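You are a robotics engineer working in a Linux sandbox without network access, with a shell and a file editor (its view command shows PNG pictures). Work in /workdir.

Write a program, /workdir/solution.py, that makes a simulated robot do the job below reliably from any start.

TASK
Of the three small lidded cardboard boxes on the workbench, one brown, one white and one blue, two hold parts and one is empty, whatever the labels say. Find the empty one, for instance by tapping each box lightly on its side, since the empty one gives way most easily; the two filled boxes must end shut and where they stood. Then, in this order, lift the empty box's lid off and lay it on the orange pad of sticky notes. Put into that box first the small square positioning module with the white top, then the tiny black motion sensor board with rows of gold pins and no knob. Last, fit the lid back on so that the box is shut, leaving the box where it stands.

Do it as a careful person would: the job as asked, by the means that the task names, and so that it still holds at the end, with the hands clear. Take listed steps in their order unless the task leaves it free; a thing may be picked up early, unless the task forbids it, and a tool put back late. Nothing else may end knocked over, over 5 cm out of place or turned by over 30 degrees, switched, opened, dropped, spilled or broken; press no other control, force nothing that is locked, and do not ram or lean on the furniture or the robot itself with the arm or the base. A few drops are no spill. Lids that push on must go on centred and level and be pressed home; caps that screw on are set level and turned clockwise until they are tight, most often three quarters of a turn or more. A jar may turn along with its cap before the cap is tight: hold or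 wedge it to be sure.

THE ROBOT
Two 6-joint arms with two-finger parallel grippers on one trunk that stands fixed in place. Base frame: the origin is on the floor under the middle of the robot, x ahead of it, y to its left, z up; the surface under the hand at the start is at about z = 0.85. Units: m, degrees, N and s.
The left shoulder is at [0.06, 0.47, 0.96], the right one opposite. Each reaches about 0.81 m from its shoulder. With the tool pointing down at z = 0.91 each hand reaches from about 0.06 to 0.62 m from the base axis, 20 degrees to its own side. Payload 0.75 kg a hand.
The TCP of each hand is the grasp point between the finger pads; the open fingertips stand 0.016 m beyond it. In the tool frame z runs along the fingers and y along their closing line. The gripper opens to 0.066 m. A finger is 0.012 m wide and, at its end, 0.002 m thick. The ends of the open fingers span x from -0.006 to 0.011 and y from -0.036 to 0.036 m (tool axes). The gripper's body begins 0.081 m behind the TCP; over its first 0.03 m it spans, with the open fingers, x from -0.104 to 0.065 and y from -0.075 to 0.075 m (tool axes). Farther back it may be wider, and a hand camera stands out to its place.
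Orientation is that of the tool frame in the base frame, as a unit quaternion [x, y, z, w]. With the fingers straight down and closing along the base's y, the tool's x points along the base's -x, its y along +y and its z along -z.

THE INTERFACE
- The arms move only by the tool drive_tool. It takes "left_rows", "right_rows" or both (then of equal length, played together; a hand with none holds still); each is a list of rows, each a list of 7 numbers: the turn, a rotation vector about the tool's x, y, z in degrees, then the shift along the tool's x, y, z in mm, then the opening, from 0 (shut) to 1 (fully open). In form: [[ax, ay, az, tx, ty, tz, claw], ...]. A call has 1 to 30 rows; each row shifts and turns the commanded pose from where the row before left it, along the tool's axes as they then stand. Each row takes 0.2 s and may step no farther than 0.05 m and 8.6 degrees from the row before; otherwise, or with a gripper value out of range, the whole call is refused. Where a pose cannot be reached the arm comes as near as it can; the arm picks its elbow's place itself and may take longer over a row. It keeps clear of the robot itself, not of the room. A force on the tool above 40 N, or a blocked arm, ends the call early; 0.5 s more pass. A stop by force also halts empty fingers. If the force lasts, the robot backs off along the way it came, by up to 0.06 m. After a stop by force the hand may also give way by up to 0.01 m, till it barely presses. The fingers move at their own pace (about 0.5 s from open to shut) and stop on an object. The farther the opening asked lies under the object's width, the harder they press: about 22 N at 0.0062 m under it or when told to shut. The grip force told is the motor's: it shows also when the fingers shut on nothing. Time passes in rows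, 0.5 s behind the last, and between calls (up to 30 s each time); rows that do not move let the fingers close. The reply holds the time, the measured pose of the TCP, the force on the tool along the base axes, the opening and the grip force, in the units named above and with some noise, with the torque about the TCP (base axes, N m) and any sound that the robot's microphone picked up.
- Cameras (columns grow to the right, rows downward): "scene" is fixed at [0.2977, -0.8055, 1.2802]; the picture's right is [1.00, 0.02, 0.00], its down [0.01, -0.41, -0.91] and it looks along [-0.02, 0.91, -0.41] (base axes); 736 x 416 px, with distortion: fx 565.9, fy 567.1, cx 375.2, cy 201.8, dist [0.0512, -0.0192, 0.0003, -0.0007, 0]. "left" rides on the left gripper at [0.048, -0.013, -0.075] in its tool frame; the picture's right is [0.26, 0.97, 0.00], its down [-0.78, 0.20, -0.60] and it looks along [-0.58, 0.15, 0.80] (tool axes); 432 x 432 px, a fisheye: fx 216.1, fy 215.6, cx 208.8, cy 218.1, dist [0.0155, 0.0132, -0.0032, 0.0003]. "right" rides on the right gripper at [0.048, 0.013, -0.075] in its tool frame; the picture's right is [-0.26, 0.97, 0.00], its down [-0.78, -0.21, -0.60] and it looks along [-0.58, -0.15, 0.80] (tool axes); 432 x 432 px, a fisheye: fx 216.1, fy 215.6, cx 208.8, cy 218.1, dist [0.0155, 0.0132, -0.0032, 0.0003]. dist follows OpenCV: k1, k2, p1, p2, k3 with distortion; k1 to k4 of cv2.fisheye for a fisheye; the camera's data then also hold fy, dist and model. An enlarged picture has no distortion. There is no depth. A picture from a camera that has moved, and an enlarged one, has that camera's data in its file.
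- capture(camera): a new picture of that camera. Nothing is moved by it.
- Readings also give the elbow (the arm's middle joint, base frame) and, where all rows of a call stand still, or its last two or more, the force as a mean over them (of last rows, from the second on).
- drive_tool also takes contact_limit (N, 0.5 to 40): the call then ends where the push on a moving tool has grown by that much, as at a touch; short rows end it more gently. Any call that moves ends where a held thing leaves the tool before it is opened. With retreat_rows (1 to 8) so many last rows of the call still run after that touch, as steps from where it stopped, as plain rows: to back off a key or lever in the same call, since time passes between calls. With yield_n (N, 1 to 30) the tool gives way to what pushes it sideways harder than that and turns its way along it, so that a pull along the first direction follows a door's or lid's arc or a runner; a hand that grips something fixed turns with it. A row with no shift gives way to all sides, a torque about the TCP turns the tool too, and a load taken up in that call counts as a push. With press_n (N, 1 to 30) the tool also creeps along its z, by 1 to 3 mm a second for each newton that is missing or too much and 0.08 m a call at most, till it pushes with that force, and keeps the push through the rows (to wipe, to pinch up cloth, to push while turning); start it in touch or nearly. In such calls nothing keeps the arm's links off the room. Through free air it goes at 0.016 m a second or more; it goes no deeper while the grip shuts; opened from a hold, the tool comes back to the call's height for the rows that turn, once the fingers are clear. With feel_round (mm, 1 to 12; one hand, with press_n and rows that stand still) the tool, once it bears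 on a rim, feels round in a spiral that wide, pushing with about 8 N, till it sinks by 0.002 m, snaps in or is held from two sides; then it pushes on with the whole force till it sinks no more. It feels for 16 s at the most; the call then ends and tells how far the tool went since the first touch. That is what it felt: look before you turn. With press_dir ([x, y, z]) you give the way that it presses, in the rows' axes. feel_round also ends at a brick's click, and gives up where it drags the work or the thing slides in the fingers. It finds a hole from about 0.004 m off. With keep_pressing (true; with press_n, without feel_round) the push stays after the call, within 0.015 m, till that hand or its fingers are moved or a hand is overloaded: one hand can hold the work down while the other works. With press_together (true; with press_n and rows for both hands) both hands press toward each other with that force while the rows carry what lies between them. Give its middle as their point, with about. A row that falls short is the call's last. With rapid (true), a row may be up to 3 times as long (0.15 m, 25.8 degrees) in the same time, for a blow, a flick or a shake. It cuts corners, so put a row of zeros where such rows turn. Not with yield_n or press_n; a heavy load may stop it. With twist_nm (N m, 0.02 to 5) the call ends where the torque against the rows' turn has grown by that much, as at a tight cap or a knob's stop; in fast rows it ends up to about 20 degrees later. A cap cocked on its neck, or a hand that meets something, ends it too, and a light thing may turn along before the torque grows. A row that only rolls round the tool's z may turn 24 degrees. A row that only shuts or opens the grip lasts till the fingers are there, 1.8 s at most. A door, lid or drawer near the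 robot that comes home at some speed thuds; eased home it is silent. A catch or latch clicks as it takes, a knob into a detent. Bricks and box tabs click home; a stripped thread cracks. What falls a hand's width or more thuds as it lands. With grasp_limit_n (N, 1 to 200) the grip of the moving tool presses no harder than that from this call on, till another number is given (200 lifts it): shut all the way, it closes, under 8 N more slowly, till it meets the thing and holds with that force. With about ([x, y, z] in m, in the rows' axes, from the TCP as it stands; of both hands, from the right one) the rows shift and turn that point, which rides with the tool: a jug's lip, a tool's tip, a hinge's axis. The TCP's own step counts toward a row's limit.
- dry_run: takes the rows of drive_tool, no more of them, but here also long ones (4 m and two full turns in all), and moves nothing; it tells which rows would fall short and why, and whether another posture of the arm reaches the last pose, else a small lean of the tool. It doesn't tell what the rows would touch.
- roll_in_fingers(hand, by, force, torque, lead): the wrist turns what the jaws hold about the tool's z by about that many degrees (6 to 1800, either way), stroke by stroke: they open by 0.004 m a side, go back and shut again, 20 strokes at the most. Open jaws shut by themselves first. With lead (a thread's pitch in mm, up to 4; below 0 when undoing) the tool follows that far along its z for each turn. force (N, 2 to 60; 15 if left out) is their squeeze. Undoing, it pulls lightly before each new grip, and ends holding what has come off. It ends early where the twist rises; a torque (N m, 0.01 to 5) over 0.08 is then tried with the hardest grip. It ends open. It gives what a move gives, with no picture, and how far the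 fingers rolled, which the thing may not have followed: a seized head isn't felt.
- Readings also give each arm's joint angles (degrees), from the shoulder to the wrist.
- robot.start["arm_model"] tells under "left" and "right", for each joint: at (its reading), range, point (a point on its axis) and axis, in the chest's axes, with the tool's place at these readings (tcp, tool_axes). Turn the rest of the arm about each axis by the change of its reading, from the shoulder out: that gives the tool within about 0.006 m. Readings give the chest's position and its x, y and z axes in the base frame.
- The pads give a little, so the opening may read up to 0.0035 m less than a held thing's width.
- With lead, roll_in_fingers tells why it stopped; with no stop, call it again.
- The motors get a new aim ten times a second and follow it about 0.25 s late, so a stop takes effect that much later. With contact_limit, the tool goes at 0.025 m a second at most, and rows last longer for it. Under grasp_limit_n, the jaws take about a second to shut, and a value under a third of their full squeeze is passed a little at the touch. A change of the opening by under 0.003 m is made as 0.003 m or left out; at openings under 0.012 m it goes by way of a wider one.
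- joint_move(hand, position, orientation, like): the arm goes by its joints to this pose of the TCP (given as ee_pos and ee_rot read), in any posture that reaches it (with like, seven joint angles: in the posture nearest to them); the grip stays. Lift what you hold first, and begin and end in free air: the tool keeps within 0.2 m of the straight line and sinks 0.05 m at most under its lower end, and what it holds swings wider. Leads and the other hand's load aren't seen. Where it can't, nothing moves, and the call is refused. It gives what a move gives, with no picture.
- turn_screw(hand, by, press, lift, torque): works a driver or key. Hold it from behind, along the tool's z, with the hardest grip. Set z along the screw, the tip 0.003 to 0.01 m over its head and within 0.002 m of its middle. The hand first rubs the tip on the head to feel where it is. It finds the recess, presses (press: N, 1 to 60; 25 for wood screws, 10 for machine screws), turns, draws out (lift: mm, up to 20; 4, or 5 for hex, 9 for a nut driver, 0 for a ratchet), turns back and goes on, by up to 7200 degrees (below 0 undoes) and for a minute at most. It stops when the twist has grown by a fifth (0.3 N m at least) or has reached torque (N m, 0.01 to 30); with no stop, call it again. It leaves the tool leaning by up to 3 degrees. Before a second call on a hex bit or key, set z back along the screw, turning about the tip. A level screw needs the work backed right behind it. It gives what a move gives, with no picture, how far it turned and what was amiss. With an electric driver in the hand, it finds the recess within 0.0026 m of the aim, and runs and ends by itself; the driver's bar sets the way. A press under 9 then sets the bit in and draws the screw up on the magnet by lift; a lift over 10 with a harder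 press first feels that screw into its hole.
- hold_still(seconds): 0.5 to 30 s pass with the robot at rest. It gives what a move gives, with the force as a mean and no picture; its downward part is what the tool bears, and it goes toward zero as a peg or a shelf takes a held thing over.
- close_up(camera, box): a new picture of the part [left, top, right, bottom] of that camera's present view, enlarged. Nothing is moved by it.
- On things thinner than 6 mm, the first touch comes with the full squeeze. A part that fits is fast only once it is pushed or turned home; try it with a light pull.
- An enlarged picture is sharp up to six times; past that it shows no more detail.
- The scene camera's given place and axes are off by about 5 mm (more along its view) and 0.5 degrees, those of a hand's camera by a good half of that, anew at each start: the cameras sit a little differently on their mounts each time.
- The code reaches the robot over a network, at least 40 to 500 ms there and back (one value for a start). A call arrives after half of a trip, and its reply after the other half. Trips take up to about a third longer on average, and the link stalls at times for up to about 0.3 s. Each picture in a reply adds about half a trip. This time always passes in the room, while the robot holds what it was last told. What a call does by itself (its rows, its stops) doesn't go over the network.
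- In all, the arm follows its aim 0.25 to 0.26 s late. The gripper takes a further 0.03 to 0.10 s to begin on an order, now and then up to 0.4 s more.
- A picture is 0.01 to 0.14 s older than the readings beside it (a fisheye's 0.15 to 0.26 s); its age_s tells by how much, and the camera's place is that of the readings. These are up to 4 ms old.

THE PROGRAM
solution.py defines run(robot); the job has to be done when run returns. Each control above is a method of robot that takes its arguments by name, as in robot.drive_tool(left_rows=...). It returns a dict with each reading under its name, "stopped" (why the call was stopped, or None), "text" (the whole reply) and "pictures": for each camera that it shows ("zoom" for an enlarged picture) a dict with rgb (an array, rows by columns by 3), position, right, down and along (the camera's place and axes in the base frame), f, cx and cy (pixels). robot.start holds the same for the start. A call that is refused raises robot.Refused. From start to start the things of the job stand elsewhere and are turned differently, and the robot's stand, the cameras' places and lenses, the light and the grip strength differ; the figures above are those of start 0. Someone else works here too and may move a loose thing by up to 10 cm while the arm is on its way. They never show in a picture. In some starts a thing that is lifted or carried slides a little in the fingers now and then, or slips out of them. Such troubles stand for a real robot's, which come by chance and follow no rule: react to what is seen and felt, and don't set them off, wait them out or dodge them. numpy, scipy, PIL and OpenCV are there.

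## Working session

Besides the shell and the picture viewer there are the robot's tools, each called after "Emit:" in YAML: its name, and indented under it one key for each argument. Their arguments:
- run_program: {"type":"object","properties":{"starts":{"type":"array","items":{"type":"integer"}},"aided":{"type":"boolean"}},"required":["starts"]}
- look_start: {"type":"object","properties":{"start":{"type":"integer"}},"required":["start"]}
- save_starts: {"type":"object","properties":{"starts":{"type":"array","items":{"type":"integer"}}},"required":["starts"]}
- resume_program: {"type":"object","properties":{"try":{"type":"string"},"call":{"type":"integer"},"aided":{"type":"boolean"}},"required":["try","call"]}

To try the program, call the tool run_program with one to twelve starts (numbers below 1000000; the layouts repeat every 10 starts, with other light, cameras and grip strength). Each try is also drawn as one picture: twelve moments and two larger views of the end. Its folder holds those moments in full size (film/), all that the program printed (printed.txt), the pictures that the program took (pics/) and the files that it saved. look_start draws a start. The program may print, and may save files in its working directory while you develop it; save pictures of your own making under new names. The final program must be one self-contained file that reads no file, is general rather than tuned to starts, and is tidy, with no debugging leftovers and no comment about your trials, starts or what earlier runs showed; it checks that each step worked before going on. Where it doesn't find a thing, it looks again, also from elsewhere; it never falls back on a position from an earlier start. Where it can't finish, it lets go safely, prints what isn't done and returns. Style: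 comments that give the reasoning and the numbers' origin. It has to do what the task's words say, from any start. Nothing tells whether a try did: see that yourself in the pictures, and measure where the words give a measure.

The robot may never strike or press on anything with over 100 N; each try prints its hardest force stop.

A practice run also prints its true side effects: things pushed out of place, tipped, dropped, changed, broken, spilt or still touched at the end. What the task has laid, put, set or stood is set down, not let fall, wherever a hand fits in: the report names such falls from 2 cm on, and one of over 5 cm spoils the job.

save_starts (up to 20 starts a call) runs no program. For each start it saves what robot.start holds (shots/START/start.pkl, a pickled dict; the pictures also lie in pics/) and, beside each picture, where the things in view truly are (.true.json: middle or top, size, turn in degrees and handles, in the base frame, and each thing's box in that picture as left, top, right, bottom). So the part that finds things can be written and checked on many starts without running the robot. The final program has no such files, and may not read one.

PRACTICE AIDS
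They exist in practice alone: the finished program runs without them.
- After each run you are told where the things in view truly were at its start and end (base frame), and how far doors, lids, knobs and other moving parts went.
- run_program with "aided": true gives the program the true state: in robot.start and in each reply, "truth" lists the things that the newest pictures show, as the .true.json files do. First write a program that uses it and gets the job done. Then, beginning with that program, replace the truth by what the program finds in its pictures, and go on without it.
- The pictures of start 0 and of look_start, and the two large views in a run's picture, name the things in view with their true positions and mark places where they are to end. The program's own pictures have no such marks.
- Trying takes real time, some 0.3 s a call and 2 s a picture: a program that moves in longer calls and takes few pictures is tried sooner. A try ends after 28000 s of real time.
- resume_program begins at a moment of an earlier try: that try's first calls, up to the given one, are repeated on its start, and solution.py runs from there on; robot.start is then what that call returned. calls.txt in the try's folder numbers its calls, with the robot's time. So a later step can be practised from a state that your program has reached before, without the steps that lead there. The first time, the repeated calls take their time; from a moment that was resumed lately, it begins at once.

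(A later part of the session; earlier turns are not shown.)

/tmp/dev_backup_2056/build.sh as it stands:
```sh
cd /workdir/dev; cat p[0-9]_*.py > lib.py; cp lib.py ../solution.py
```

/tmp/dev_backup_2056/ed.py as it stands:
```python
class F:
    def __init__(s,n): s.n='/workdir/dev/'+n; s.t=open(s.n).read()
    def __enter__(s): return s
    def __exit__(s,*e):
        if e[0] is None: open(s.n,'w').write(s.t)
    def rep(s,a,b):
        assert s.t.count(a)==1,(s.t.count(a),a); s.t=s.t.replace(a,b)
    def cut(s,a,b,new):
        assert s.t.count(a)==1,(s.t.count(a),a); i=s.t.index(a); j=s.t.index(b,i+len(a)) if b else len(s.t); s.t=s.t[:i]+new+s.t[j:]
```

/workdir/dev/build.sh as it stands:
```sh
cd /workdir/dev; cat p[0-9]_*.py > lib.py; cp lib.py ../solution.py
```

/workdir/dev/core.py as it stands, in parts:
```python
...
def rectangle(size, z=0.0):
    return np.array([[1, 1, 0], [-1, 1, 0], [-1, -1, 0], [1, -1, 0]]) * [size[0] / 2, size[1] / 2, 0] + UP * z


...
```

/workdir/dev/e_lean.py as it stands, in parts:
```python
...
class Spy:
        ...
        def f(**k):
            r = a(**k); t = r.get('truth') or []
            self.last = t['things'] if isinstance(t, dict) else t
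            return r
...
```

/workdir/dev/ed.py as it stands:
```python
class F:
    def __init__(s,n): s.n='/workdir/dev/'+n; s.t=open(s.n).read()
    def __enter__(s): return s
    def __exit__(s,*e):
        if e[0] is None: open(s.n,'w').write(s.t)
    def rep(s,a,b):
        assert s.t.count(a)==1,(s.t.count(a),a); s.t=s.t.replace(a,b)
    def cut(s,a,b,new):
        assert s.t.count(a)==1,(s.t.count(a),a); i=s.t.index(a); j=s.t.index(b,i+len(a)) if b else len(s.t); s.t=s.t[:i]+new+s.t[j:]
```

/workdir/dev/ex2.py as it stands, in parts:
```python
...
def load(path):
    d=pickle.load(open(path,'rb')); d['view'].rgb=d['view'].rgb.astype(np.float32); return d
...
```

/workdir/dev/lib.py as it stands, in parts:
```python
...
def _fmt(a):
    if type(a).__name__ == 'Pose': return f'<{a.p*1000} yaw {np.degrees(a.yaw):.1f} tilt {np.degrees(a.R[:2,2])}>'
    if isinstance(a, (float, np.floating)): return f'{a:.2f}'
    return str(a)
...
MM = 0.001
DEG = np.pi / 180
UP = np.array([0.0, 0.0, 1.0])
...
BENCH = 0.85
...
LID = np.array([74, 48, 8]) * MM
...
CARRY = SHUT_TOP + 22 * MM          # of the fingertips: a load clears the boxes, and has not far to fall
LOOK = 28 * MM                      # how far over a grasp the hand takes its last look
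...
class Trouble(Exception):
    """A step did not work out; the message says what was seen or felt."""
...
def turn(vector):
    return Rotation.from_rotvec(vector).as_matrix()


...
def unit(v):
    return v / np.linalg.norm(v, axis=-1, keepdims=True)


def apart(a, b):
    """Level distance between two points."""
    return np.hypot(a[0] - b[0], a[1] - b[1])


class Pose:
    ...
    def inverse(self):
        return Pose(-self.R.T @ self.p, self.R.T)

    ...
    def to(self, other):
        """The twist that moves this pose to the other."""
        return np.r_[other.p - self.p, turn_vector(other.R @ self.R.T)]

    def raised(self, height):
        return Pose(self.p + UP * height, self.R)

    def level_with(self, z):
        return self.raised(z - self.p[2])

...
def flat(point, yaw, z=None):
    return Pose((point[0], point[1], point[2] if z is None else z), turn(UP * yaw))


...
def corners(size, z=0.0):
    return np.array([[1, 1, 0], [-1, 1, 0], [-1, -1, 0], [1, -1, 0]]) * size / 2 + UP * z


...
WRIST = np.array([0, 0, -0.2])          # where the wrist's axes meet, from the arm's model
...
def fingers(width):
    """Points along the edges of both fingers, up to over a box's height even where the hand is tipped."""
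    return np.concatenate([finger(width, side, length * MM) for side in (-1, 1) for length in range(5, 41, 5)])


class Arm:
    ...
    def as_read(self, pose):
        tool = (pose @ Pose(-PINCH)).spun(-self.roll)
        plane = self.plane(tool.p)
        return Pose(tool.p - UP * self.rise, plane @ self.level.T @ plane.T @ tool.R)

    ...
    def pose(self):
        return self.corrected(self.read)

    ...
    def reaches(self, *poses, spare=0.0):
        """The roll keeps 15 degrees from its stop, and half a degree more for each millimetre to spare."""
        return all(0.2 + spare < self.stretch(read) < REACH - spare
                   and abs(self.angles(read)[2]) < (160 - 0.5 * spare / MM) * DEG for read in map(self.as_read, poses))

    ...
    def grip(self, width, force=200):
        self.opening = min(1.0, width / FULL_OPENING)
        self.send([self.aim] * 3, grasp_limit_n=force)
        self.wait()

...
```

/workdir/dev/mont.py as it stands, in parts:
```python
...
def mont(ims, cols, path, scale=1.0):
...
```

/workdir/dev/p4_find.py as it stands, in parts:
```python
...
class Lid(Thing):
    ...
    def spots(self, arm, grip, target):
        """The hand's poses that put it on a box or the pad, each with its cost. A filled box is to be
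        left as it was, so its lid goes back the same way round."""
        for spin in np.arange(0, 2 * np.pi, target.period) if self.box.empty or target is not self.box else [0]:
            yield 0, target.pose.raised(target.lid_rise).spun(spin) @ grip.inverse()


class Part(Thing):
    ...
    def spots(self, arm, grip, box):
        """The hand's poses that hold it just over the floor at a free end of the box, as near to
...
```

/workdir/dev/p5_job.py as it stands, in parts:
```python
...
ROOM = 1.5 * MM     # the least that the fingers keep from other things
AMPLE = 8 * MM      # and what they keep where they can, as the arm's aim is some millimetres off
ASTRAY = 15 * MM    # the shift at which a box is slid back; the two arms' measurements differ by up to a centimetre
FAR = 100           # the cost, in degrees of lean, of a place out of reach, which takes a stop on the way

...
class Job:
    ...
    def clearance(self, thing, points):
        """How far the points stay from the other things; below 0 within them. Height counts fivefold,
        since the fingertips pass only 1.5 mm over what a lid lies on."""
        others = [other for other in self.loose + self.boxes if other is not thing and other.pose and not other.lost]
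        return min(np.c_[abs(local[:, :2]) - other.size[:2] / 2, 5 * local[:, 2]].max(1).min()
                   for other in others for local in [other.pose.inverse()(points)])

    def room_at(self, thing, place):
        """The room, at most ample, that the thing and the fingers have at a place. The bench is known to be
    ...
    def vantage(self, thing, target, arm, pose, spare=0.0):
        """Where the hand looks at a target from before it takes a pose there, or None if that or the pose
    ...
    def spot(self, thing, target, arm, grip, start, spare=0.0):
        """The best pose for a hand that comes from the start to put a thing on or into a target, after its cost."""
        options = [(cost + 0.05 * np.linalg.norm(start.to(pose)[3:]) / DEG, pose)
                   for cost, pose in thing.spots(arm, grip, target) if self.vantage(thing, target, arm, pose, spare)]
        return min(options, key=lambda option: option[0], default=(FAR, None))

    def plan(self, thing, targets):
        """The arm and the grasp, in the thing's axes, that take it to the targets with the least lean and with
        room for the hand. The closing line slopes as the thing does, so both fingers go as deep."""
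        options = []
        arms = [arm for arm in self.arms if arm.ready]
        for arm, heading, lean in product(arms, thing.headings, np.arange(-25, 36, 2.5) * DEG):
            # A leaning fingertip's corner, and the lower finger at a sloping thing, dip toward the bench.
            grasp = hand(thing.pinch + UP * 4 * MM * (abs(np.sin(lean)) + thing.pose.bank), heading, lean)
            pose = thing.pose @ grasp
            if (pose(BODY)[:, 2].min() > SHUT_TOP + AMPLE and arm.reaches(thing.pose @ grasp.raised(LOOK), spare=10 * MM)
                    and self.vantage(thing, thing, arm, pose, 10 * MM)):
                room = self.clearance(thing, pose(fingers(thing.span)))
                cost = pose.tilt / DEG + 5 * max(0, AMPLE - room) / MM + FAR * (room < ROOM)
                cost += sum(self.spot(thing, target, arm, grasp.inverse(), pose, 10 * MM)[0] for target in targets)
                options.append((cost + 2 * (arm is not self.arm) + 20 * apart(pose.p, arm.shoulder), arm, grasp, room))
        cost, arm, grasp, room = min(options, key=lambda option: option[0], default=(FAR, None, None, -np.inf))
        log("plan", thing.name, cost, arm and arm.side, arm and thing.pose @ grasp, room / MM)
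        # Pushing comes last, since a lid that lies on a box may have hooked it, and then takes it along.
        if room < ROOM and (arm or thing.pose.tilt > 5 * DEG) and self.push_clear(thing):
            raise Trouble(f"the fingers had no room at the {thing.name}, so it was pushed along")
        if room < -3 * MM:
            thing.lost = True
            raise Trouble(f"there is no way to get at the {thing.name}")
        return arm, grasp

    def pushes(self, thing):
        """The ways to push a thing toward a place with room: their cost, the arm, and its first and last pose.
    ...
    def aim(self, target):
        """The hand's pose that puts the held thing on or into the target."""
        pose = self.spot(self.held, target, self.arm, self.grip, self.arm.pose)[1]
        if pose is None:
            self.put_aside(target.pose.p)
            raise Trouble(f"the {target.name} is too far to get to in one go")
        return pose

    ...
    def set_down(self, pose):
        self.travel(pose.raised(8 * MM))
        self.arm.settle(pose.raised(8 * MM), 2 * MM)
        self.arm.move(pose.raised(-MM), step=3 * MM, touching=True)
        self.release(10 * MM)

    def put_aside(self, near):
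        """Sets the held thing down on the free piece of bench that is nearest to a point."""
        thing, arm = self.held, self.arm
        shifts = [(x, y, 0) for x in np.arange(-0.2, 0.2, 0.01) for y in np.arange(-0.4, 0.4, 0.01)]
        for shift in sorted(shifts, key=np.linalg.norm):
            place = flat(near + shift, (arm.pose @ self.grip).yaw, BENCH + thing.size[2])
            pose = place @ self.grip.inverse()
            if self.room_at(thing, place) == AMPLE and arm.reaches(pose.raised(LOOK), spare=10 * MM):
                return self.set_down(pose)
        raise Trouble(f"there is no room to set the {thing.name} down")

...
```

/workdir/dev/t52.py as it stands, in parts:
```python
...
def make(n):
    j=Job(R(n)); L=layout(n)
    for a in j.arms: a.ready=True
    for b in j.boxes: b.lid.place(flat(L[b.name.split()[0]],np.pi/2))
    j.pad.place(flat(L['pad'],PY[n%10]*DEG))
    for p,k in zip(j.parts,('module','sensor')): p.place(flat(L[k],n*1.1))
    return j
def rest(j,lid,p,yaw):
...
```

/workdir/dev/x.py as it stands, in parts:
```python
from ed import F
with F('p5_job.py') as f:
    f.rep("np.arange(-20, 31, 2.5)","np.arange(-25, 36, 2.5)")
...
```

Emit:
run_program:
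  starts: [200,203,204,205,207,209]
  aided: true

```text
start 200: the program ran to its end; ended at 724 s after 481 calls; force stops 0; side effects: none; picture: runs/082_start200/film.png
truly, at the start (base frame, m): box lid middle [0.43, -0.017, 0.869], turned -90.0 degrees; sticky notes middle [0.384, -0.257, 0.855], turned 122.0 degrees; positioning module middle [0.415, 0.071, 0.853], turned 20.0 degrees; parts box middle [0.43, -0.017, 0.861], turned -90.0 degrees; motion sensor board middle [0.426, -0.13, 0.856], turned 70.0 degrees; box lid middle [0.3, -0.017, 0.869], turned -90.0 degrees; box lid middle [0.33, 0.143, 0.869], turned -90.0 degrees; parts box middle [0.3, -0.017, 0.861], turned -90.0 degrees; parts box middle [0.33, 0.143, 0.861], turned -90.0 degrees; black lead middle [0.549, -0.033, 0.864]; servo plug middle [0.623, -0.186, 0.853], turned 0.0 degrees; encoder knob middle [0.559, 0.019, 0.875], turned to 0.0 degrees (shut 0.0, open 360.0); red lead middle [0.553, 0.145, 0.865]; display module middle [0.563, 0.066, 0.854], turned -88.0 degrees; rotary encoder middle [0.563, 0.019, 0.859], turned -87.0 degrees; servo lead middle [0.611, -0.068, 0.856]
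truly, at the end (base frame, m): box lid middle [0.359, 0.053, 0.854], turned -40.0 degrees; sticky notes middle [0.384, -0.257, 0.855], turned 122.0 degrees; positioning module middle [0.415, 0.07, 0.853], turned 20.0 degrees; parts box middle [0.43, -0.017, 0.861], turned -90.0 degrees; motion sensor board middle [0.426, -0.13, 0.856], turned 70.0 degrees; box lid middle [0.33, 0.143, 0.869], turned -90.0 degrees; parts box middle [0.33, 0.143, 0.861], turned -90.0 degrees; probe lead middle [0.592, 0.524, 0.857]; solder wire middle [0.588, -0.602, 0.876]; brass tip cleaner middle [0.61, -0.51, 0.863], turned -90.0 degrees; iron cord middle [0.601, -0.582, 0.857]; solder spool middle [0.62, -0.605, 0.888], turned to -0.0 degrees (shut 0.0, open 360.0); soldering iron middle [0.679, -0.425, 0.891], turned 0.0 degrees; solder reel stand middle [0.62, -0.605, 0.874], turned -90.0 degrees; probe lead middle [0.66, 0.495, 0.86]
truly, parts that move: encoder knob turns from 0 (shut) to 360 (open) degrees: 0 at the start, 0 to 0 on the way, 0 at the end; servo tester switch turns from -12 (shut) to 12 (open) degrees: -12 at the start, -12 to -12 on the way, -12 at the end; solder spool turns from 0 (shut) to 360 (open) degrees: -0 at the start, -0 to -0 on the way, -0 at the end; servo tester dial turns from -90 (shut) to 90 (open) degrees: 0 at the start, 0 to 0 on the way, 0 at the end
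The white box is empty.
Trouble: the right arm was stopped: stopped in row 12 (right hand): the held thing left the tool; the commanded pose is now the measured one.
Trouble: the right arm was stopped: stopped in row 10 (right hand): the held thing left the tool; the commanded pose is now the measured one.
Trouble: the pad of sticky notes is too far to get to in one go.
Trouble: the pad of sticky notes is too far to get to in one go.
Trouble: the pad of sticky notes is too far to get to in one go.
Trouble: the pad of sticky notes is too far to get to in one go.
Trouble: the left arm was stopped: stopped in row 9 (left hand): the held thing left the tool; the commanded pose is now the measured one.
Trouble: the pad of sticky notes is too far to get to in one go.
Giving up no success in 6 tries

start 203: the program ran to its end; ended at 939 s after 617 calls; force stops 0; side effects: none; picture: runs/082_start203/film.png
truly, at the start (base frame, m): box lid middle [0.38, 0.044, 0.869], turned -90.0 degrees; sticky notes middle [0.256, -0.132, 0.855], turned -22.0 degrees; positioning module middle [0.328, 0.102, 0.853], turned 42.0 degrees; parts box middle [0.38, 0.044, 0.861], turned -90.0 degrees; motion sensor board middle [0.392, -0.116, 0.856], turned -65.0 degrees; box lid middle [0.25, 0.044, 0.869], turned -90.0 degrees; box lid middle [0.28, 0.204, 0.869], turned -90.0 degrees; parts box middle [0.25, 0.044, 0.861], turned -90.0 degrees; parts box middle [0.28, 0.204, 0.861], turned -90.0 degrees; black lead middle [0.499, -0.083, 0.864]; encoder knob middle [0.509, -0.031, 0.875], turned to 0.0 degrees (shut 0.0, open 360.0); rotary encoder middle [0.513, -0.031, 0.859], turned -87.0 degrees; red lead middle [0.503, 0.095, 0.865]; charger board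 middle [0.516, -0.01, 0.854], turned -89.0 degrees; protective film middle [0.513, 0.012, 0.86], turned -88.0 degrees; display module middle [0.513, 0.016, 0.854], turned -88.0 degrees
truly, at the end (base frame, m): box lid middle [0.381, 0.129, 0.854], turned -81.0 degrees; sticky notes middle [0.255, -0.136, 0.855], turned -22.0 degrees; positioning module middle [0.328, 0.102, 0.853], turned 42.0 degrees; parts box middle [0.382, 0.046, 0.861], turned -90.0 degrees; motion sensor board middle [0.392, -0.116, 0.856], turned -65.0 degrees; box lid middle [0.28, 0.204, 0.869], turned -90.0 degrees; parts box middle [0.28, 0.204, 0.861], turned -90.0 degrees; probe lead middle [0.542, 0.474, 0.857]; brass tip cleaner middle [0.56, -0.56, 0.863], turned -90.0 degrees; solder wire middle [0.538, -0.652, 0.876]; soldering iron middle [0.629, -0.475, 0.891], turned 0.0 degrees; iron cord middle [0.552, -0.632, 0.857]; probe lead middle [0.61, 0.445, 0.86]; solder spool middle [0.57, -0.655, 0.888], turned to -0.0 degrees (shut 0.0, open 360.0); solder reel stand middle [0.57, -0.655, 0.874], turned -90.0 degrees; header board middle [0.63, -0.345, 0.858], turned -90.0 degrees
truly, parts that move: encoder knob turns from 0 (shut) to 360 (open) degrees: 0 at the start, 0 to 0 on the way, 0 at the end; solder spool turns from 0 (shut) to 360 (open) degrees: -0 at the start, -0 to -0 on the way, -0 at the end; servo tester switch turns from -12 (shut) to 12 (open) degrees: -12 at the start, -12 to -12 on the way, -12 at the end; servo tester dial turns from -90 (shut) to 90 (open) degrees: 0 at the start, 0 to 0 on the way, 0 at the end; meter dial turns from -60 (shut) to 60 (open) degrees: -60 at the start, -60 to -60 on the way, -60 at the end
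The white box is empty.
Trouble: the pad of sticky notes is too far to get to in one go.
Trouble: the pad of sticky notes is too far to get to in one go.
Trouble: the pad of sticky notes is too far to get to in one go.
Trouble: the pad of sticky notes is too far to get to in one go.
Trouble: the pad of sticky notes is too far to get to in one go.
Trouble: the pad of sticky notes is too far to get to in one go.
Giving up no success in 6 tries

start 204: the program ran to its end; ended at 1313 s after 832 calls; force stops 0; side effects: none; picture: runs/082_start204/film.png
truly, at the start (base frame, m): 
truly, at the end (base frame, m): box lid middle [0.379, 0.112, 0.869], turned 90.0 degrees; sticky notes middle [0.319, -0.016, 0.855], turned -72.0 degrees; positioning module middle [0.406, 0.225, 0.853], turned 170.0 degrees; parts box middle [0.38, 0.112, 0.861], turned -90.0 degrees; motion sensor board middle [0.399, -0.038, 0.856], turned -116.0 degrees; box lid middle [0.28, 0.271, 0.869], turned -90.0 degrees; parts box middle [0.28, 0.271, 0.861], turned -90.0 degrees; probe lead middle [0.542, 0.424, 0.857]; brass tip cleaner middle [0.56, -0.61, 0.863], turned -90.0 degrees; soldering iron middle [0.629, -0.525, 0.891], turned 0.0 degrees; probe lead middle [0.61, 0.395, 0.86]; box lid middle [0.25, 0.111, 0.869], turned -90.0 degrees; parts box middle [0.25, 0.111, 0.861], turned -90.0 degrees; header board middle [0.63, -0.395, 0.858], turned -90.0 degrees; iron cord middle [0.552, -0.682, 0.857]; solder spool middle [0.57, -0.705, 0.888], turned to -0.0 degrees (shut 0.0, open 360.0)
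truly, parts that move: solder spool turns from 0 (shut) to 360 (open) degrees: -0 at the start, -0 to -0 on the way, -0 at the end; encoder knob turns from 0 (shut) to 360 (open) degrees: 0 at the start, 0 to 0 on the way, 0 at the end
The white box is empty.
Trouble: the fingers had no room at the white lid, so it was pushed along.
Trouble: the fingers had no room at the white lid, so it was pushed along.
Done

start 205: the program ran to its end; ended at 2283 s after 1269 calls; force stops 0; side effects: none; picture: runs/082_start205/film.png
truly, at the start (base frame, m): box lid middle [0.38, -0.055, 0.869], turned -90.0 degrees; sticky notes middle [0.239, -0.156, 0.855], turned -21.0 degrees; positioning module middle [0.329, 0.006, 0.853], turned 70.0 degrees; parts box middle [0.38, -0.055, 0.861], turned -90.0 degrees; motion sensor board middle [0.421, -0.284, 0.856], turned -56.0 degrees; box lid middle [0.28, 0.105, 0.869], turned -90.0 degrees; parts box middle [0.28, 0.105, 0.861], turned -90.0 degrees; box lid middle [0.25, -0.055, 0.869], turned -90.0 degrees; parts box middle [0.25, -0.055, 0.861], turned -90.0 degrees; encoder knob middle [0.509, 0.019, 0.875], turned to 0.0 degrees (shut 0.0, open 360.0); black lead middle [0.499, -0.033, 0.864]; rotary encoder middle [0.513, 0.019, 0.859], turned -87.0 degrees; protective film middle [0.513, 0.062, 0.86], turned -88.0 degrees; display module middle [0.513, 0.066, 0.854], turned -88.0 degrees; red lead middle [0.503, 0.145, 0.865]; charger board middle [0.516, 0.04, 0.854], turned -89.0 degrees
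truly, at the end (base frame, m): box lid middle [0.38, -0.055, 0.869], turned -89.0 degrees; sticky notes middle [0.239, -0.156, 0.855], turned -21.0 degrees; positioning module middle [0.333, 0.008, 0.853], turned 69.0 degrees; parts box middle [0.38, -0.055, 0.861], turned -89.0 degrees; motion sensor board middle [0.421, -0.284, 0.856], turned -56.0 degrees; probe lead middle [0.542, 0.524, 0.857]; brass tip cleaner middle [0.56, -0.51, 0.863], turned -90.0 degrees; solder wire middle [0.538, -0.602, 0.876]; iron cord middle [0.552, -0.582, 0.857]; solder spool middle [0.57, -0.605, 0.888], turned to -0.0 degrees (shut 0.0, open 360.0); soldering iron middle [0.629, -0.425, 0.891], turned 0.0 degrees; solder reel stand middle [0.57, -0.605, 0.874], turned -90.0 degrees; probe lead middle [0.61, 0.495, 0.86]; box lid middle [0.28, 0.105, 0.869], turned -90.0 degrees; test probe middle [0.615, 0.365, 0.857], turned -90.0 degrees; parts box middle [0.28, 0.105, 0.861], turned -90.0 degrees
truly, parts that move: encoder knob turns from 0 (shut) to 360 (open) degrees: 0 at the start, 0 to 0 on the way, 0 at the end; servo tester switch turns from -12 (shut) to 12 (open) degrees: -12 at the start, -12 to -12 on the way, -12 at the end; servo tester dial turns from -90 (shut) to 90 (open) degrees: 0 at the start, 0 to 0 on the way, 0 at the end; solder spool turns from 0 (shut) to 360 (open) degrees: -0 at the start, -0 to -0 on the way, -0 at the end; meter dial turns from -60 (shut) to 60 (open) degrees: -60 at the start, -60 to -60 on the way, -60 at the end
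The white box is empty.
Trouble: the fingers had no room at the white lid, so it was pushed along.
Trouble: the pad of sticky notes is too far to get to in one go.
Trouble: the blue lid does not sit right on the blue box.
Trouble: the blue lid does not sit right on the blue box.
Trouble: the blue lid does not sit right on the blue box.
Trouble: the right arm was stopped: stopped in row 8 (right hand): the held thing left the tool; the commanded pose is now the measured one.
Done

start 207: the program ran to its end; ended at 1917 s after 1055 calls; force stops 0; side effects: none; picture: runs/082_start207/film.png
truly, at the start (base frame, m): box lid middle [0.38, 0.237, 0.869], turned -90.0 degrees; sticky notes middle [0.238, -0.037, 0.855], turned -9.0 degrees; positioning module middle [0.447, 0.289, 0.853], turned 129.0 degrees; parts box middle [0.38, 0.237, 0.861], turned -90.0 degrees; motion sensor board middle [0.431, 0.107, 0.856], turned -39.0 degrees; brass tip cleaner middle [0.56, -0.51, 0.863], turned -90.0 degrees; solder wire middle [0.538, -0.602, 0.876]; iron cord middle [0.552, -0.582, 0.857]; solder spool middle [0.57, -0.605, 0.888], turned to -0.0 degrees (shut 0.0, open 360.0); soldering iron middle [0.629, -0.425, 0.891], turned 0.0 degrees; box lid middle [0.28, 0.397, 0.869], turned -90.0 degrees; parts box middle [0.28, 0.397, 0.861], turned -90.0 degrees; solder reel stand middle [0.57, -0.605, 0.874], turned -90.0 degrees; box lid middle [0.25, 0.237, 0.869], turned -90.0 degrees; iron rest middle [0.657, -0.425, 0.876], turned -90.0 degrees; parts box middle [0.25, 0.237, 0.861], turned -90.0 degrees
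truly, at the end (base frame, m): box lid middle [0.379, 0.238, 0.869], turned 90.0 degrees; sticky notes middle [0.238, -0.038, 0.855], turned -9.0 degrees; positioning module middle [0.448, 0.289, 0.853], turned 129.0 degrees; parts box middle [0.379, 0.238, 0.861], turned -90.0 degrees; motion sensor board middle [0.431, 0.107, 0.856], turned -39.0 degrees; box lid middle [0.28, 0.397, 0.869], turned -90.0 degrees; parts box middle [0.28, 0.397, 0.861], turned -90.0 degrees; box lid middle [0.25, 0.237, 0.869], turned -90.0 degrees; parts box middle [0.25, 0.237, 0.861], turned -90.0 degrees; probe lead middle [0.542, 0.524, 0.857]; brass tip cleaner middle [0.56, -0.51, 0.863], turned -90.0 degrees; solder wire middle [0.538, -0.602, 0.876]; iron cord middle [0.552, -0.582, 0.857]; solder spool middle [0.57, -0.605, 0.888], turned to -0.0 degrees (shut 0.0, open 360.0); soldering iron middle [0.629, -0.425, 0.891], turned 0.0 degrees; solder reel stand middle [0.57, -0.605, 0.874], turned -90.0 degrees
truly, parts that move: solder spool turns from 0 (shut) to 360 (open) degrees: -0 at the start, -0 to -0 on the way, -0 at the end; servo tester switch turns from -12 (shut) to 12 (open) degrees: -12 at the start, -12 to -12 on the way, -12 at the end; servo tester dial turns from -90 (shut) to 90 (open) degrees: 0 at the start, 0 to 0 on the way, 0 at the end; encoder knob turns from 0 (shut) to 360 (open) degrees: 0 at the start, 0 to 0 on the way, 0 at the end; meter dial turns from -60 (shut) to 60 (open) degrees: -60 at the start, -60 to -60 on the way, -60 at the end
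The white box is empty.
Trouble: the white lid does not sit right on the pad of sticky notes.
Trouble: the left arm was stopped: stopped in row 14 (left hand): the held thing left the tool; the commanded pose is now the measured one.
Trouble: the left arm was stopped: stopped in row 19 (left hand): the held thing left the tool; the commanded pose is now the measured one.
Trouble: the left arm was stopped: stopped in row 6 (left hand): the held thing left the tool; the commanded pose is now the measured one.
Done

start 209: the program ran to its end; ended at 1750 s after 1030 calls; force stops 0; side effects: none; picture: runs/082_start209/film.png
truly, at the start (base frame, m): box lid middle [0.38, -0.19, 0.869], turned -90.0 degrees; sticky notes middle [0.239, -0.439, 0.855], turned -57.0 degrees; positioning module middle [0.434, -0.073, 0.853], turned 37.0 degrees; parts box middle [0.38, -0.19, 0.861], turned -90.0 degrees; motion sensor board middle [0.351, -0.277, 0.856], turned 148.0 degrees; probe lead middle [0.542, 0.424, 0.857]; box lid middle [0.25, -0.19, 0.869], turned -90.0 degrees; parts box middle [0.25, -0.19, 0.861], turned -90.0 degrees; probe lead middle [0.61, 0.395, 0.86]; meter dial middle [0.69, 0.45, 0.89], turned to -60.0 degrees (shut -60.0, open 60.0); hot plate switch middle [0.641, 0.647, 0.877], turned to -12.0 degrees (shut -12.0, open 12.0); test probe middle [0.615, 0.265, 0.857], turned -90.0 degrees; multimeter middle [0.696, 0.45, 0.873], turned -90.0 degrees; soldering iron middle [0.629, -0.525, 0.891], turned 0.0 degrees; header board middle [0.63, -0.395, 0.858], turned -90.0 degrees; black lead middle [0.499, -0.133, 0.864]
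truly, at the end (base frame, m): box lid middle [0.379, -0.19, 0.869], turned 91.0 degrees; sticky notes middle [0.241, -0.434, 0.855], turned -56.0 degrees; positioning module middle [0.434, -0.073, 0.853], turned 37.0 degrees; parts box middle [0.38, -0.191, 0.861], turned -89.0 degrees; motion sensor board middle [0.349, -0.28, 0.856], turned 149.0 degrees; box lid middle [0.25, -0.19, 0.869], turned -90.0 degrees; probe lead middle [0.542, 0.424, 0.857]; parts box middle [0.25, -0.19, 0.861], turned -90.0 degrees; brass tip cleaner middle [0.56, -0.61, 0.863], turned -90.0 degrees; soldering iron middle [0.629, -0.525, 0.891], turned 0.0 degrees; probe lead middle [0.61, 0.395, 0.86]; header board middle [0.63, -0.395, 0.858], turned -90.0 degrees; iron cord middle [0.552, -0.682, 0.857]; solder spool middle [0.57, -0.705, 0.888], turned to -0.0 degrees (shut 0.0, open 360.0); test probe middle [0.615, 0.265, 0.857], turned -90.0 degrees; solder reel stand middle [0.57, -0.705, 0.874], turned -90.0 degrees
truly, parts that move: meter dial turns from -60 (shut) to 60 (open) degrees: -60 at the start, -60 to -60 on the way, -60 at the end; hot plate switch turns from -12 (shut) to 12 (open) degrees: -12 at the start, -12 to -12 on the way, -12 at the end; servo tester switch turns from -12 (shut) to 12 (open) degrees: -12 at the start, -12 to -12 on the way, -12 at the end; servo tester dial turns from -90 (shut) to 90 (open) degrees: 0 at the start, 0 to 0 on the way, 0 at the end; solder spool turns from 0 (shut) to 360 (open) degrees: -0 at the start, -0 to -0 on the way, -0 at the end; encoder knob turns from 0 (shut) to 360 (open) degrees: 0 at the start, 0 to 0 on the way, 0 at the end
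Trouble: the right arm was stopped: stopped in row 9 (right hand): the held thing left the tool; the commanded pose is now the measured one.
The white box is empty.
Trouble: the right arm was stopped: stopped in row 11 (right hand): the held thing left the tool; the commanded pose is now the measured one.
Trouble: the right arm was stopped: stopped in row 7 (right hand): the held thing left the tool; the commanded pose is now the measured one.
Trouble: the right arm was stopped: stopped in row 5 (right hand): the held thing left the tool; the commanded pose is now the measured one.
Trouble: the white lid does not sit right on the pad of sticky notes.
Trouble: the right arm was stopped: stopped in row 18 (right hand): the held thing left the tool; the commanded pose is now the measured one.
Done
```

```bash
cd /workdir/dev; for s in 200 203; do echo == $s; grep -E "^(DROP|plan|push|TROUBLE|gripped)" ../runs/082_start$s/log.txt | tail -16 | cut -c1-120; done; echo == 205; grep -E "^(DROP|plan|push|TROUBLE|TRUTH|check blue)" ../runs/082_start205/log.txt | sed -e "s/('box', [^)]*) //g; s/('notes'[^)]*)//" | cut -c1-170
```

```text
== 200
TROUBLE the pad of sticky notes is too far to get to in one go
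plan white lid 110.26 left <[423.9 130.9 851.6] yaw 145.3 tilt [ 0.2 -0.3]> 14.25
gripped white lid 47.50 <[ 1.2  0.1 -5.7] yaw 0.2 tilt [-0.3 -0. ]>
TROUBLE the pad of sticky notes is too far to get to in one go
plan white lid 109.92 left <[414.  131.5 851. ] yaw 146.1 tilt [-0.  -0.1]> 17.91
gripped white lid 47.80 <[-0.1 -0.1 -6.6] yaw 0.2 tilt [-0.1 -0.1]>
TROUBLE the pad of sticky notes is too far to get to in one go
plan white lid 109.99 left <[413.7 131.  851.1] yaw 146.0 tilt [-0.1 -0.2]> 17.58
gripped white lid 48.00 <[ 1.2  0.1 -6.5] yaw -0.0 tilt [-0.1 -0.1]>
TROUBLE the pad of sticky notes is too far to get to in one go
plan white lid 109.95 left <[413.4 131.3 851.4] yaw 146.2 tilt [-0.2 -0. ]> 17.88
gripped white lid 47.80 <[ 1.6  0.5 -5.6] yaw 0.1 tilt [-0.2 -0.2]>
TROUBLE the left arm was stopped: stopped in row 9 (left hand): the held thing left the tool; the commanded pose is now 
plan white lid 115.46 left <[383.1  74.1 856.9] yaw 141.6 tilt [3.7 3.7]> 15.39
gripped white lid 47.80 <[ 0.9  0.3 -7.1] yaw 0.5 tilt [-0.  -0.1]>
TROUBLE the pad of sticky notes is too far to get to in one go
== 203
TROUBLE the pad of sticky notes is too far to get to in one go
plan white lid 109.75 left <[384.1 134.9 853.6] yaw 98.2 tilt [-0.  -0.4]> 8.56
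gripped white lid 48.00 <[ 0.7 -0.3 -6. ] yaw -0.1 tilt [-0.   0.1]>
TROUBLE the pad of sticky notes is too far to get to in one go
plan white lid 110.12 left <[383.1 134.2 851.2] yaw -82.3 tilt [-0.  -0.1]> 7.85
gripped white lid 47.70 <[-0.8 -0.7 -6.9] yaw 179.9 tilt [-0.1  0.1]>
TROUBLE the pad of sticky notes is too far to get to in one go
plan white lid 109.57 left <[383.5 134.4 851.2] yaw -82.2 tilt [ 0.  -0.2]> 8.24
gripped white lid 48.00 <[-0.6 -1.5 -6.9] yaw 179.8 tilt [0.1 0.1]>
TROUBLE the pad of sticky notes is too far to get to in one go
plan white lid 109.42 left <[382.8 135.2 850.9] yaw -82.5 tilt [-0.1 -0. ]> 8.29
gripped white lid 47.70 <[-1.   0.  -6.6] yaw 179.9 tilt [0.1 0. ]>
TROUBLE the pad of sticky notes is too far to get to in one go
plan white lid 109.48 left <[382.8 135.5 851. ] yaw 97.7 tilt [-0.1  0.2]> 8.07
gripped white lid 48.00 <[-0.3 -0.9 -5.8] yaw -0.1 tilt [ 0.1 -0. ]>
TROUBLE the pad of sticky notes is too far to get to in one go
== 205
TRUTH start ('lid', 250, -55, 869, -90, 0) ('lid', 280, 105, 869, -90, 0) ('lid', 380, -55, 869, -90, 0) 
plan white lid 13.41 right <[379.6 -58.9 866.5] yaw -89.8 tilt [0. 0.]> 10.90
plan white lid 10.75 right <[ 236.8 -157.8  861.5] yaw -111.1 tilt [0. 0.]> 7.50
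DROP blue box <[285.9 -60.5 901.5] yaw 28.3 tilt [0.1 0. ]>
TRUTH dropped
plan white lid 23.84 right <[287.5 -63.  871.7] yaw -152.0 tilt [-5.2 11. ]> 25.56
TRUTH back ('lid', 239, -155, 864, -111, 0) ('lid', 250, -55, 869, -90, 0) ('lid', 280, 105, 869, -90, 0) 
plan white lid 10.85 right <[ 240.8 -157.3  861.5] yaw -112.1 tilt [0. 0.]> 7.50
DROP blue box <[289.4 -24.  901.2] yaw 117.5 tilt [ 0.1 -0.1]>
TRUTH dropped ('lid', 250, -55, 869, -90, 0) ('lid', 280, 105, 869, -90, 0) ('lid', 291, -20, 866, -60, 30) 
plan white lid 275.32 left <[289.6 -25.9 865.3] yaw 124.7 tilt [-19.4 -20.3]> 1.39
push white lid right <[306. -76. 853.] yaw 16.1 tilt [0. 0.]> <[292.7 -29.9 853. ] yaw 16.1 tilt [0. 0.]>
TROUBLE the fingers had no room at the white lid, so it was pushed along
plan white lid 154.79 left <[286.    9.8 855.5] yaw 108.9 tilt [  6.5 -20.7]> 3.55
TROUBLE the pad of sticky notes is too far to get to in one go
plan white lid 38.60 right <[368.6  42.7 857.1] yaw 110.4 tilt [-7.4 20.4]> 10.74
TRUTH back ('lid', 241, -155, 864, -21, 0) ('lid', 248, -55, 873, -89, 9) ('lid', 280, 105, 869, -90, 0) 
plan white lid 13.20 right <[ 242.  -153.7  861.5] yaw 158.3 tilt [0. 0.]> 7.50
DROP white box <[327.5 -75.5 903.2] yaw 139.4 tilt [-0.2  0. ]>
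TRUTH dropped ('lid', 248, -55, 873, -89, 9) ('lid', 280, 105, 869, -90, 0) ('lid', 327, -76, 866, -44, 19) 
plan white lid 26.59 right <[329.6 -83.3 865.8] yaw 140.0 tilt [ 9.7 12.2]> 12.77
TRUTH back ('lid', 239, -154, 864, -21, 0) ('lid', 248, -55, 873, -89, 9) ('lid', 280, 105, 869, -90, 0) 
plan white lid 13.16 right <[ 239.4 -154.5  861.5] yaw 158.2 tilt [0. 0.]> 7.50
DROP white box <[ 348.2 -106.1  900.9] yaw 140.3 tilt [-0.   0.1]>
TRUTH dropped
plan white lid 38.55 right <[ 350.1 -110.   864.8] yaw 136.4 tilt [18.6 18.9]> 23.60
TRUTH back ('lid', 240, -153, 864, -21, 0) ('lid', 248, -55, 873, -89, 9) ('lid', 280, 105, 869, -90, 0) 
plan white lid 13.15 right <[ 237.5 -154.8  861.5] yaw 158.6 tilt [0. 0.]> 7.50
DROP white box <[354.8 -42.7 897.9] yaw -144.1 tilt [0.1 0.2]>
TRUTH dropped
plan white lid 32.88 right <[351.9 -44.8 869.3] yaw -140.9 tilt [ 15.3 -13.3]> 11.40
TRUTH back ('lid', 240, -154, 864, 70, 0) ('lid', 248, -55, 873, -89, 9) ('lid', 280, 105, 869, -90, 0) 
plan white lid 10.82 right <[ 238.5 -155.7  861.5] yaw -111.3 tilt [0. 0.]> 7.50
DROP white box <[330.5 -53.9 903.7] yaw -172.6 tilt [ 0.1 -0.2]>
TRUTH dropped ('lid', 248, -55, 873, -89, 9) ('lid', 280, 105, 869, -90, 0) ('lid', 330, -52, 867, 7, 19) 
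plan white lid 13.42 right <[330.6 -56.8 867.1] yaw -172.5 tilt [ 0.5 -1.8]> 17.32
TRUTH back ('lid', 241, -153, 864, -21, 0) ('lid', 248, -55, 873, -89, 9) ('lid', 280, 105, 869, -90, 0) 
plan white lid 13.22 right <[ 241.8 -152.5  861.5] yaw 158.4 tilt [0. 0.]> 7.50
DROP white box <[418.  -76.7 908.1] yaw 98.1 tilt [ 0.  -0.1]>
TRUTH dropped
plan white lid 49.95 right <[422.6 -79.7 868.9] yaw -97.7 tilt [-24.2  25. ]> 38.69
TRUTH back ('lid', 237, -153, 864, -111, 0) ('lid', 248, -55, 873, -89, 9) ('lid', 280, 105, 869, -90, 0) 
plan white lid 10.82 right <[ 238.9 -156.   861.5] yaw -111.5 tilt [0. 0.]> 7.50
check blue lid <[-0.1  2.3  3.6] yaw 0.6 tilt [-0.2  9.3]> 7.54
TROUBLE the blue lid does not sit right on the blue box
plan blue lid 20.87 right <[245.3 -58.1 870.8] yaw -88.4 tilt [9.3 0.4]> 10.27
check blue lid <[-0.8  1.6  6.2] yaw 1.0 tilt [-5.  10.1]> 13.62
TROUBLE the blue lid does not sit right on the blue box
plan blue lid 19.86 right <[246.  -58.4 873.8] yaw -88.8 tilt [10.2  0.2]> 9.47
check blue lid <[ 0.6 -0.5  3. ] yaw -0.3 tilt [ 6.4 -0. ]> 7.18
TROUBLE the blue lid does not sit right on the blue box
plan blue lid 10.46 right <[247.1 -58.  870.1] yaw -89.2 tilt [0.  1.1]> 10.42
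TROUBLE the right arm was stopped: stopped in row 8 (right hand): the held thing left the tool; the commanded pose is now the measured one
plan blue lid 19.70 right <[239.4 -67.3 872.9] yaw -88.2 tilt [10.1  1.5]> 16.14
check blue lid <[-0.5  1.6 -0.2] yaw 0.1 tilt [0.5 0.3]> 0.69
```

```bash
cd /workdir/dev && cat > t54.py <<'EOF'
# offline MC incl. stops on the way; mode 0 = falls on real routes, 1 = anywhere near the boxes
from t52 import *
def case2(k):
    rng=np.random.default_rng(k); j=make(k%10); box=j.boxes[0]; lid=box.lid; back=k//10%2
    box.empty=True; tg=box if back else j.pad
    if back:
        for p in j.parts: p.lost=True
    while True:
        t=[box,j.boxes[1],j.pad][rng.choice(3,p=[.45,.4,.15])]
        p=t.pose.p+turn(UP*rng.uniform(0,7))[0]*rng.uniform(.02,.11)
        if j.boxes[1].pose.p[0]-.005<p[0]<box.pose.p[0]+.08: break
    lid.rest=None; lid.pose=rest(j,lid,p,rng.uniform(0,7)); return j,lid,tg
def solve2(j,lid,tg):
    out=[]
    def pc(t):
        _,arm,first,last=min(j.pushes(t),key=lambda p:p[0],default=(None,)*4)
        if arm is None: return False
        out.append('push' if t.pose.tilt<5*DEG else 'PUSHLEAN'); t.pose=rest(j,t,t.pose.p+(last.p-first.p)-11*MM*unit(last.p-first.p),t.pose.yaw); return True
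    j.push_clear=pc
    def sd(pose): lid.pose=pose@j.grip; out.append('aside')
    j.set_down=sd
    for _ in range(7):
        try:
            arm,grasp=j.plan(lid,[tg]); room=j.clearance(lid,(lid.pose@grasp)(fingers(lid.span)))
            if room<ROOM: out.append('tight')
            j.arm,j.held,j.grip=arm,lid,grasp.inverse(); arm.read=arm.as_read((lid.pose@grasp).level_with(CARRY))
            j.aim(tg); return out+['ok']
        except Trouble as e:
            j.held=None
            if 'pushed' not in str(e) and 'too far' not in str(e): return out+[str(e)]
    return out+['LOOP']
def one2(a):
    mode,k=a; j,lid,tg=(case,case2)[mode](k); p=lid.pose; t0=time.time(); r=solve2(j,lid,tg); return k,' '.join(r),lib._fmt(p),time.time()-t0
if __name__=='__main__':
  for mode in map(int,sys.argv[2]):
    with Pool(2) as P: res=P.map(one2,[(mode,k) for k in range(int(sys.argv[1]))],4)
    pickle.dump(res,open(f't54_{mode}.pk','wb')); print('mode',mode,'max t',max(r[3] for r in res))
    for c in collections.Counter(r[1] for r in res).most_common(): print('  ',c,[r[0] for r in res if r[1]==c[0]][:4] if c[1]<8 else '')
EOF
time python3 t54.py 600 01
```

```text
mode 0 max t 3.1287338733673096
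   ('ok', 531) 
   ('push ok', 51) 
   ('PUSHLEAN ok', 9) 
   ('push push ok', 5) [25, 191, 214, 221]
   ('PUSHLEAN PUSHLEAN ok', 2) [46, 134]
   ('PUSHLEAN push ok', 1) [148]
   ('aside ok', 1) [154]
mode 1 max t 21.624196767807007
   ('ok', 531) 
   ('push ok', 29) 
   ('PUSHLEAN ok', 13) 
   ('aside ok', 8) 
   ('aside aside aside aside aside aside aside LOOP', 6) [0, 225, 300, 316]
   ('PUSHLEAN aside aside aside aside aside aside LOOP', 2) [25, 140]
   ('PUSHLEAN there is no way to get at the white lid', 2) [100, 431]
   ('push push ok', 2) [560, 575]
   ('PUSHLEAN PUSHLEAN PUSHLEAN there is no way to get at the white lid', 1) [60]
   ('PUSHLEAN push push push ok', 1) [91]
   ('aside aside ok', 1) [180]
   ('PUSHLEAN PUSHLEAN push ok', 1) [294]
   ('there is no way to get at the white lid', 1) [338]
   ('tight ok', 1) [394]
   ('PUSHLEAN aside ok', 1) [402]
real	3m0.709s
user	5m55.716s
sys	0m0.596s
```

```bash
cd /workdir/dev && python3 - <<'EOF'
from ed import F
with F('p5_job.py') as f:
    f.cut('''        """The best pose for a hand that comes from the start''','''    def plan(self''','''        """The best pose for a hand that comes from the start to put a thing on or into a target, after its cost.
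        Where none is in reach, a grip that leans costs less, since the hand gets 3.5 mm farther with each degree."""
        options = [(cost + 0.05 * np.linalg.norm(start.to(pose)[3:]) / DEG, pose)
                   for cost, pose in thing.spots(arm, grip, target) if self.vantage(thing, target, arm, pose, spare)]
        short = apart(target.pose.p, arm.shoulder) - apart(grip.inverse()(WRIST), UP)
        return min(options, key=lambda option: option[0], default=(FAR + max(0, short - 0.4) / (2 * MM), None))

''')
    f.rep("+ FAR * (room < ROOM)","+ 3 * FAR * (room < ROOM)")
    f.cut('''        """Sets the held thing down on the free piece''','''        raise Trouble(f"there is no room to set''','''        """Sets the held thing down on the free piece of bench that is nearest to a point, turned if need be."""
        thing, arm = self.held, self.arm
        shifts = [(x, y, 0) for x in np.arange(-0.2, 0.2, 0.01) for y in np.arange(-0.4, 0.4, 0.01)]
        for shift, spin in product(sorted(shifts, key=np.linalg.norm), np.array([0, 45, -45, 90, -90]) * DEG):
            place = flat(near + shift, (arm.pose @ self.grip).yaw + spin, BENCH + thing.size[2])
            pose = place @ self.grip.inverse()
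            if arm.reaches(pose.raised(LOOK), spare=10 * MM) and self.room_at(thing, place) == AMPLE:
                return self.set_down(pose)
''')
    f.rep("FAR = 100           # the cost, in degrees of lean, of a place out of reach, which takes a stop on the way","FAR = 100           # the least cost, in degrees of lean, of a place out of reach, which takes a stop on the way")
EOF
sh build.sh; time python3 t54.py 600 1
```

```text
mode 1 max t 5.018762826919556
   ('ok', 532) 
   ('push ok', 29) 
   ('aside ok', 13) 
   ('PUSHLEAN ok', 13) 
   ('PUSHLEAN aside ok', 3) [25, 140, 402]
   ('PUSHLEAN there is no way to get at the white lid', 2) [100, 431]
   ('push push ok', 2) [560, 575]
   ('PUSHLEAN PUSHLEAN PUSHLEAN there is no way to get at the white lid', 1) [60]
   ('PUSHLEAN push push push ok', 1) [91]
   ('aside aside ok', 1) [180]
   ('PUSHLEAN PUSHLEAN push ok', 1) [294]
   ('there is no way to get at the white lid', 1) [338]
   ('tight ok', 1) [394]
real	0m47.149s
user	1m31.861s
sys	0m0.380s
```

```bash
cd /workdir/dev && cat > t55.py <<'EOF'
from t54 import *; import cv2; from mont import mont
ims=[]
for mode in (0,1):
  for k,r,p,t in pickle.load(open(f't54_{mode}.pk','rb')):
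    if 'PUSHLEAN' not in r and 'way' not in r and 'tight' not in r: continue
    j,lid,tg=(case,case2)[mode](k); S=190; i=np.full((S,S,3),255,np.uint8); c=lid.pose.p
    uv=lambda w:(np.c_[S/2-(w[:,1]-c[1])*750,S/2-(w[:,0]-c[0])*750]).astype(np.int32)
    e=.25 if k%10==0 else .2; cv2.polylines(i,[uv(np.array([[e,-1],[e,1]]))],False,(0,0,0))
    for o in j.loose+j.boxes:
        if not o.lost: cv2.polylines(i,[uv(o.pose(corners(o.size)))],True,(0,0,255) if o is lid else (0,140,255) if o is j.pad else (120,60,0),1,cv2.LINE_AA)
    cv2.circle(i,tuple(uv(min(lid.pose(corners(LID)),key=lambda w:w[2])[None])[0].tolist()),3,(0,0,255),-1)
    cv2.rectangle(i,(0,0),(S-1,S-1),(200,200,200))
    cv2.putText(i,f'{mode}/{k} {lid.pose.tilt/DEG:.0f} {"NO" if "way" in r else ""}',(3,14),0,.45,(0,0,0),1); ims.append(i)
print(len(ims)); mont(ims[:35],7,'m1.png')
EOF
python3 t55.py
```

```text
35
```

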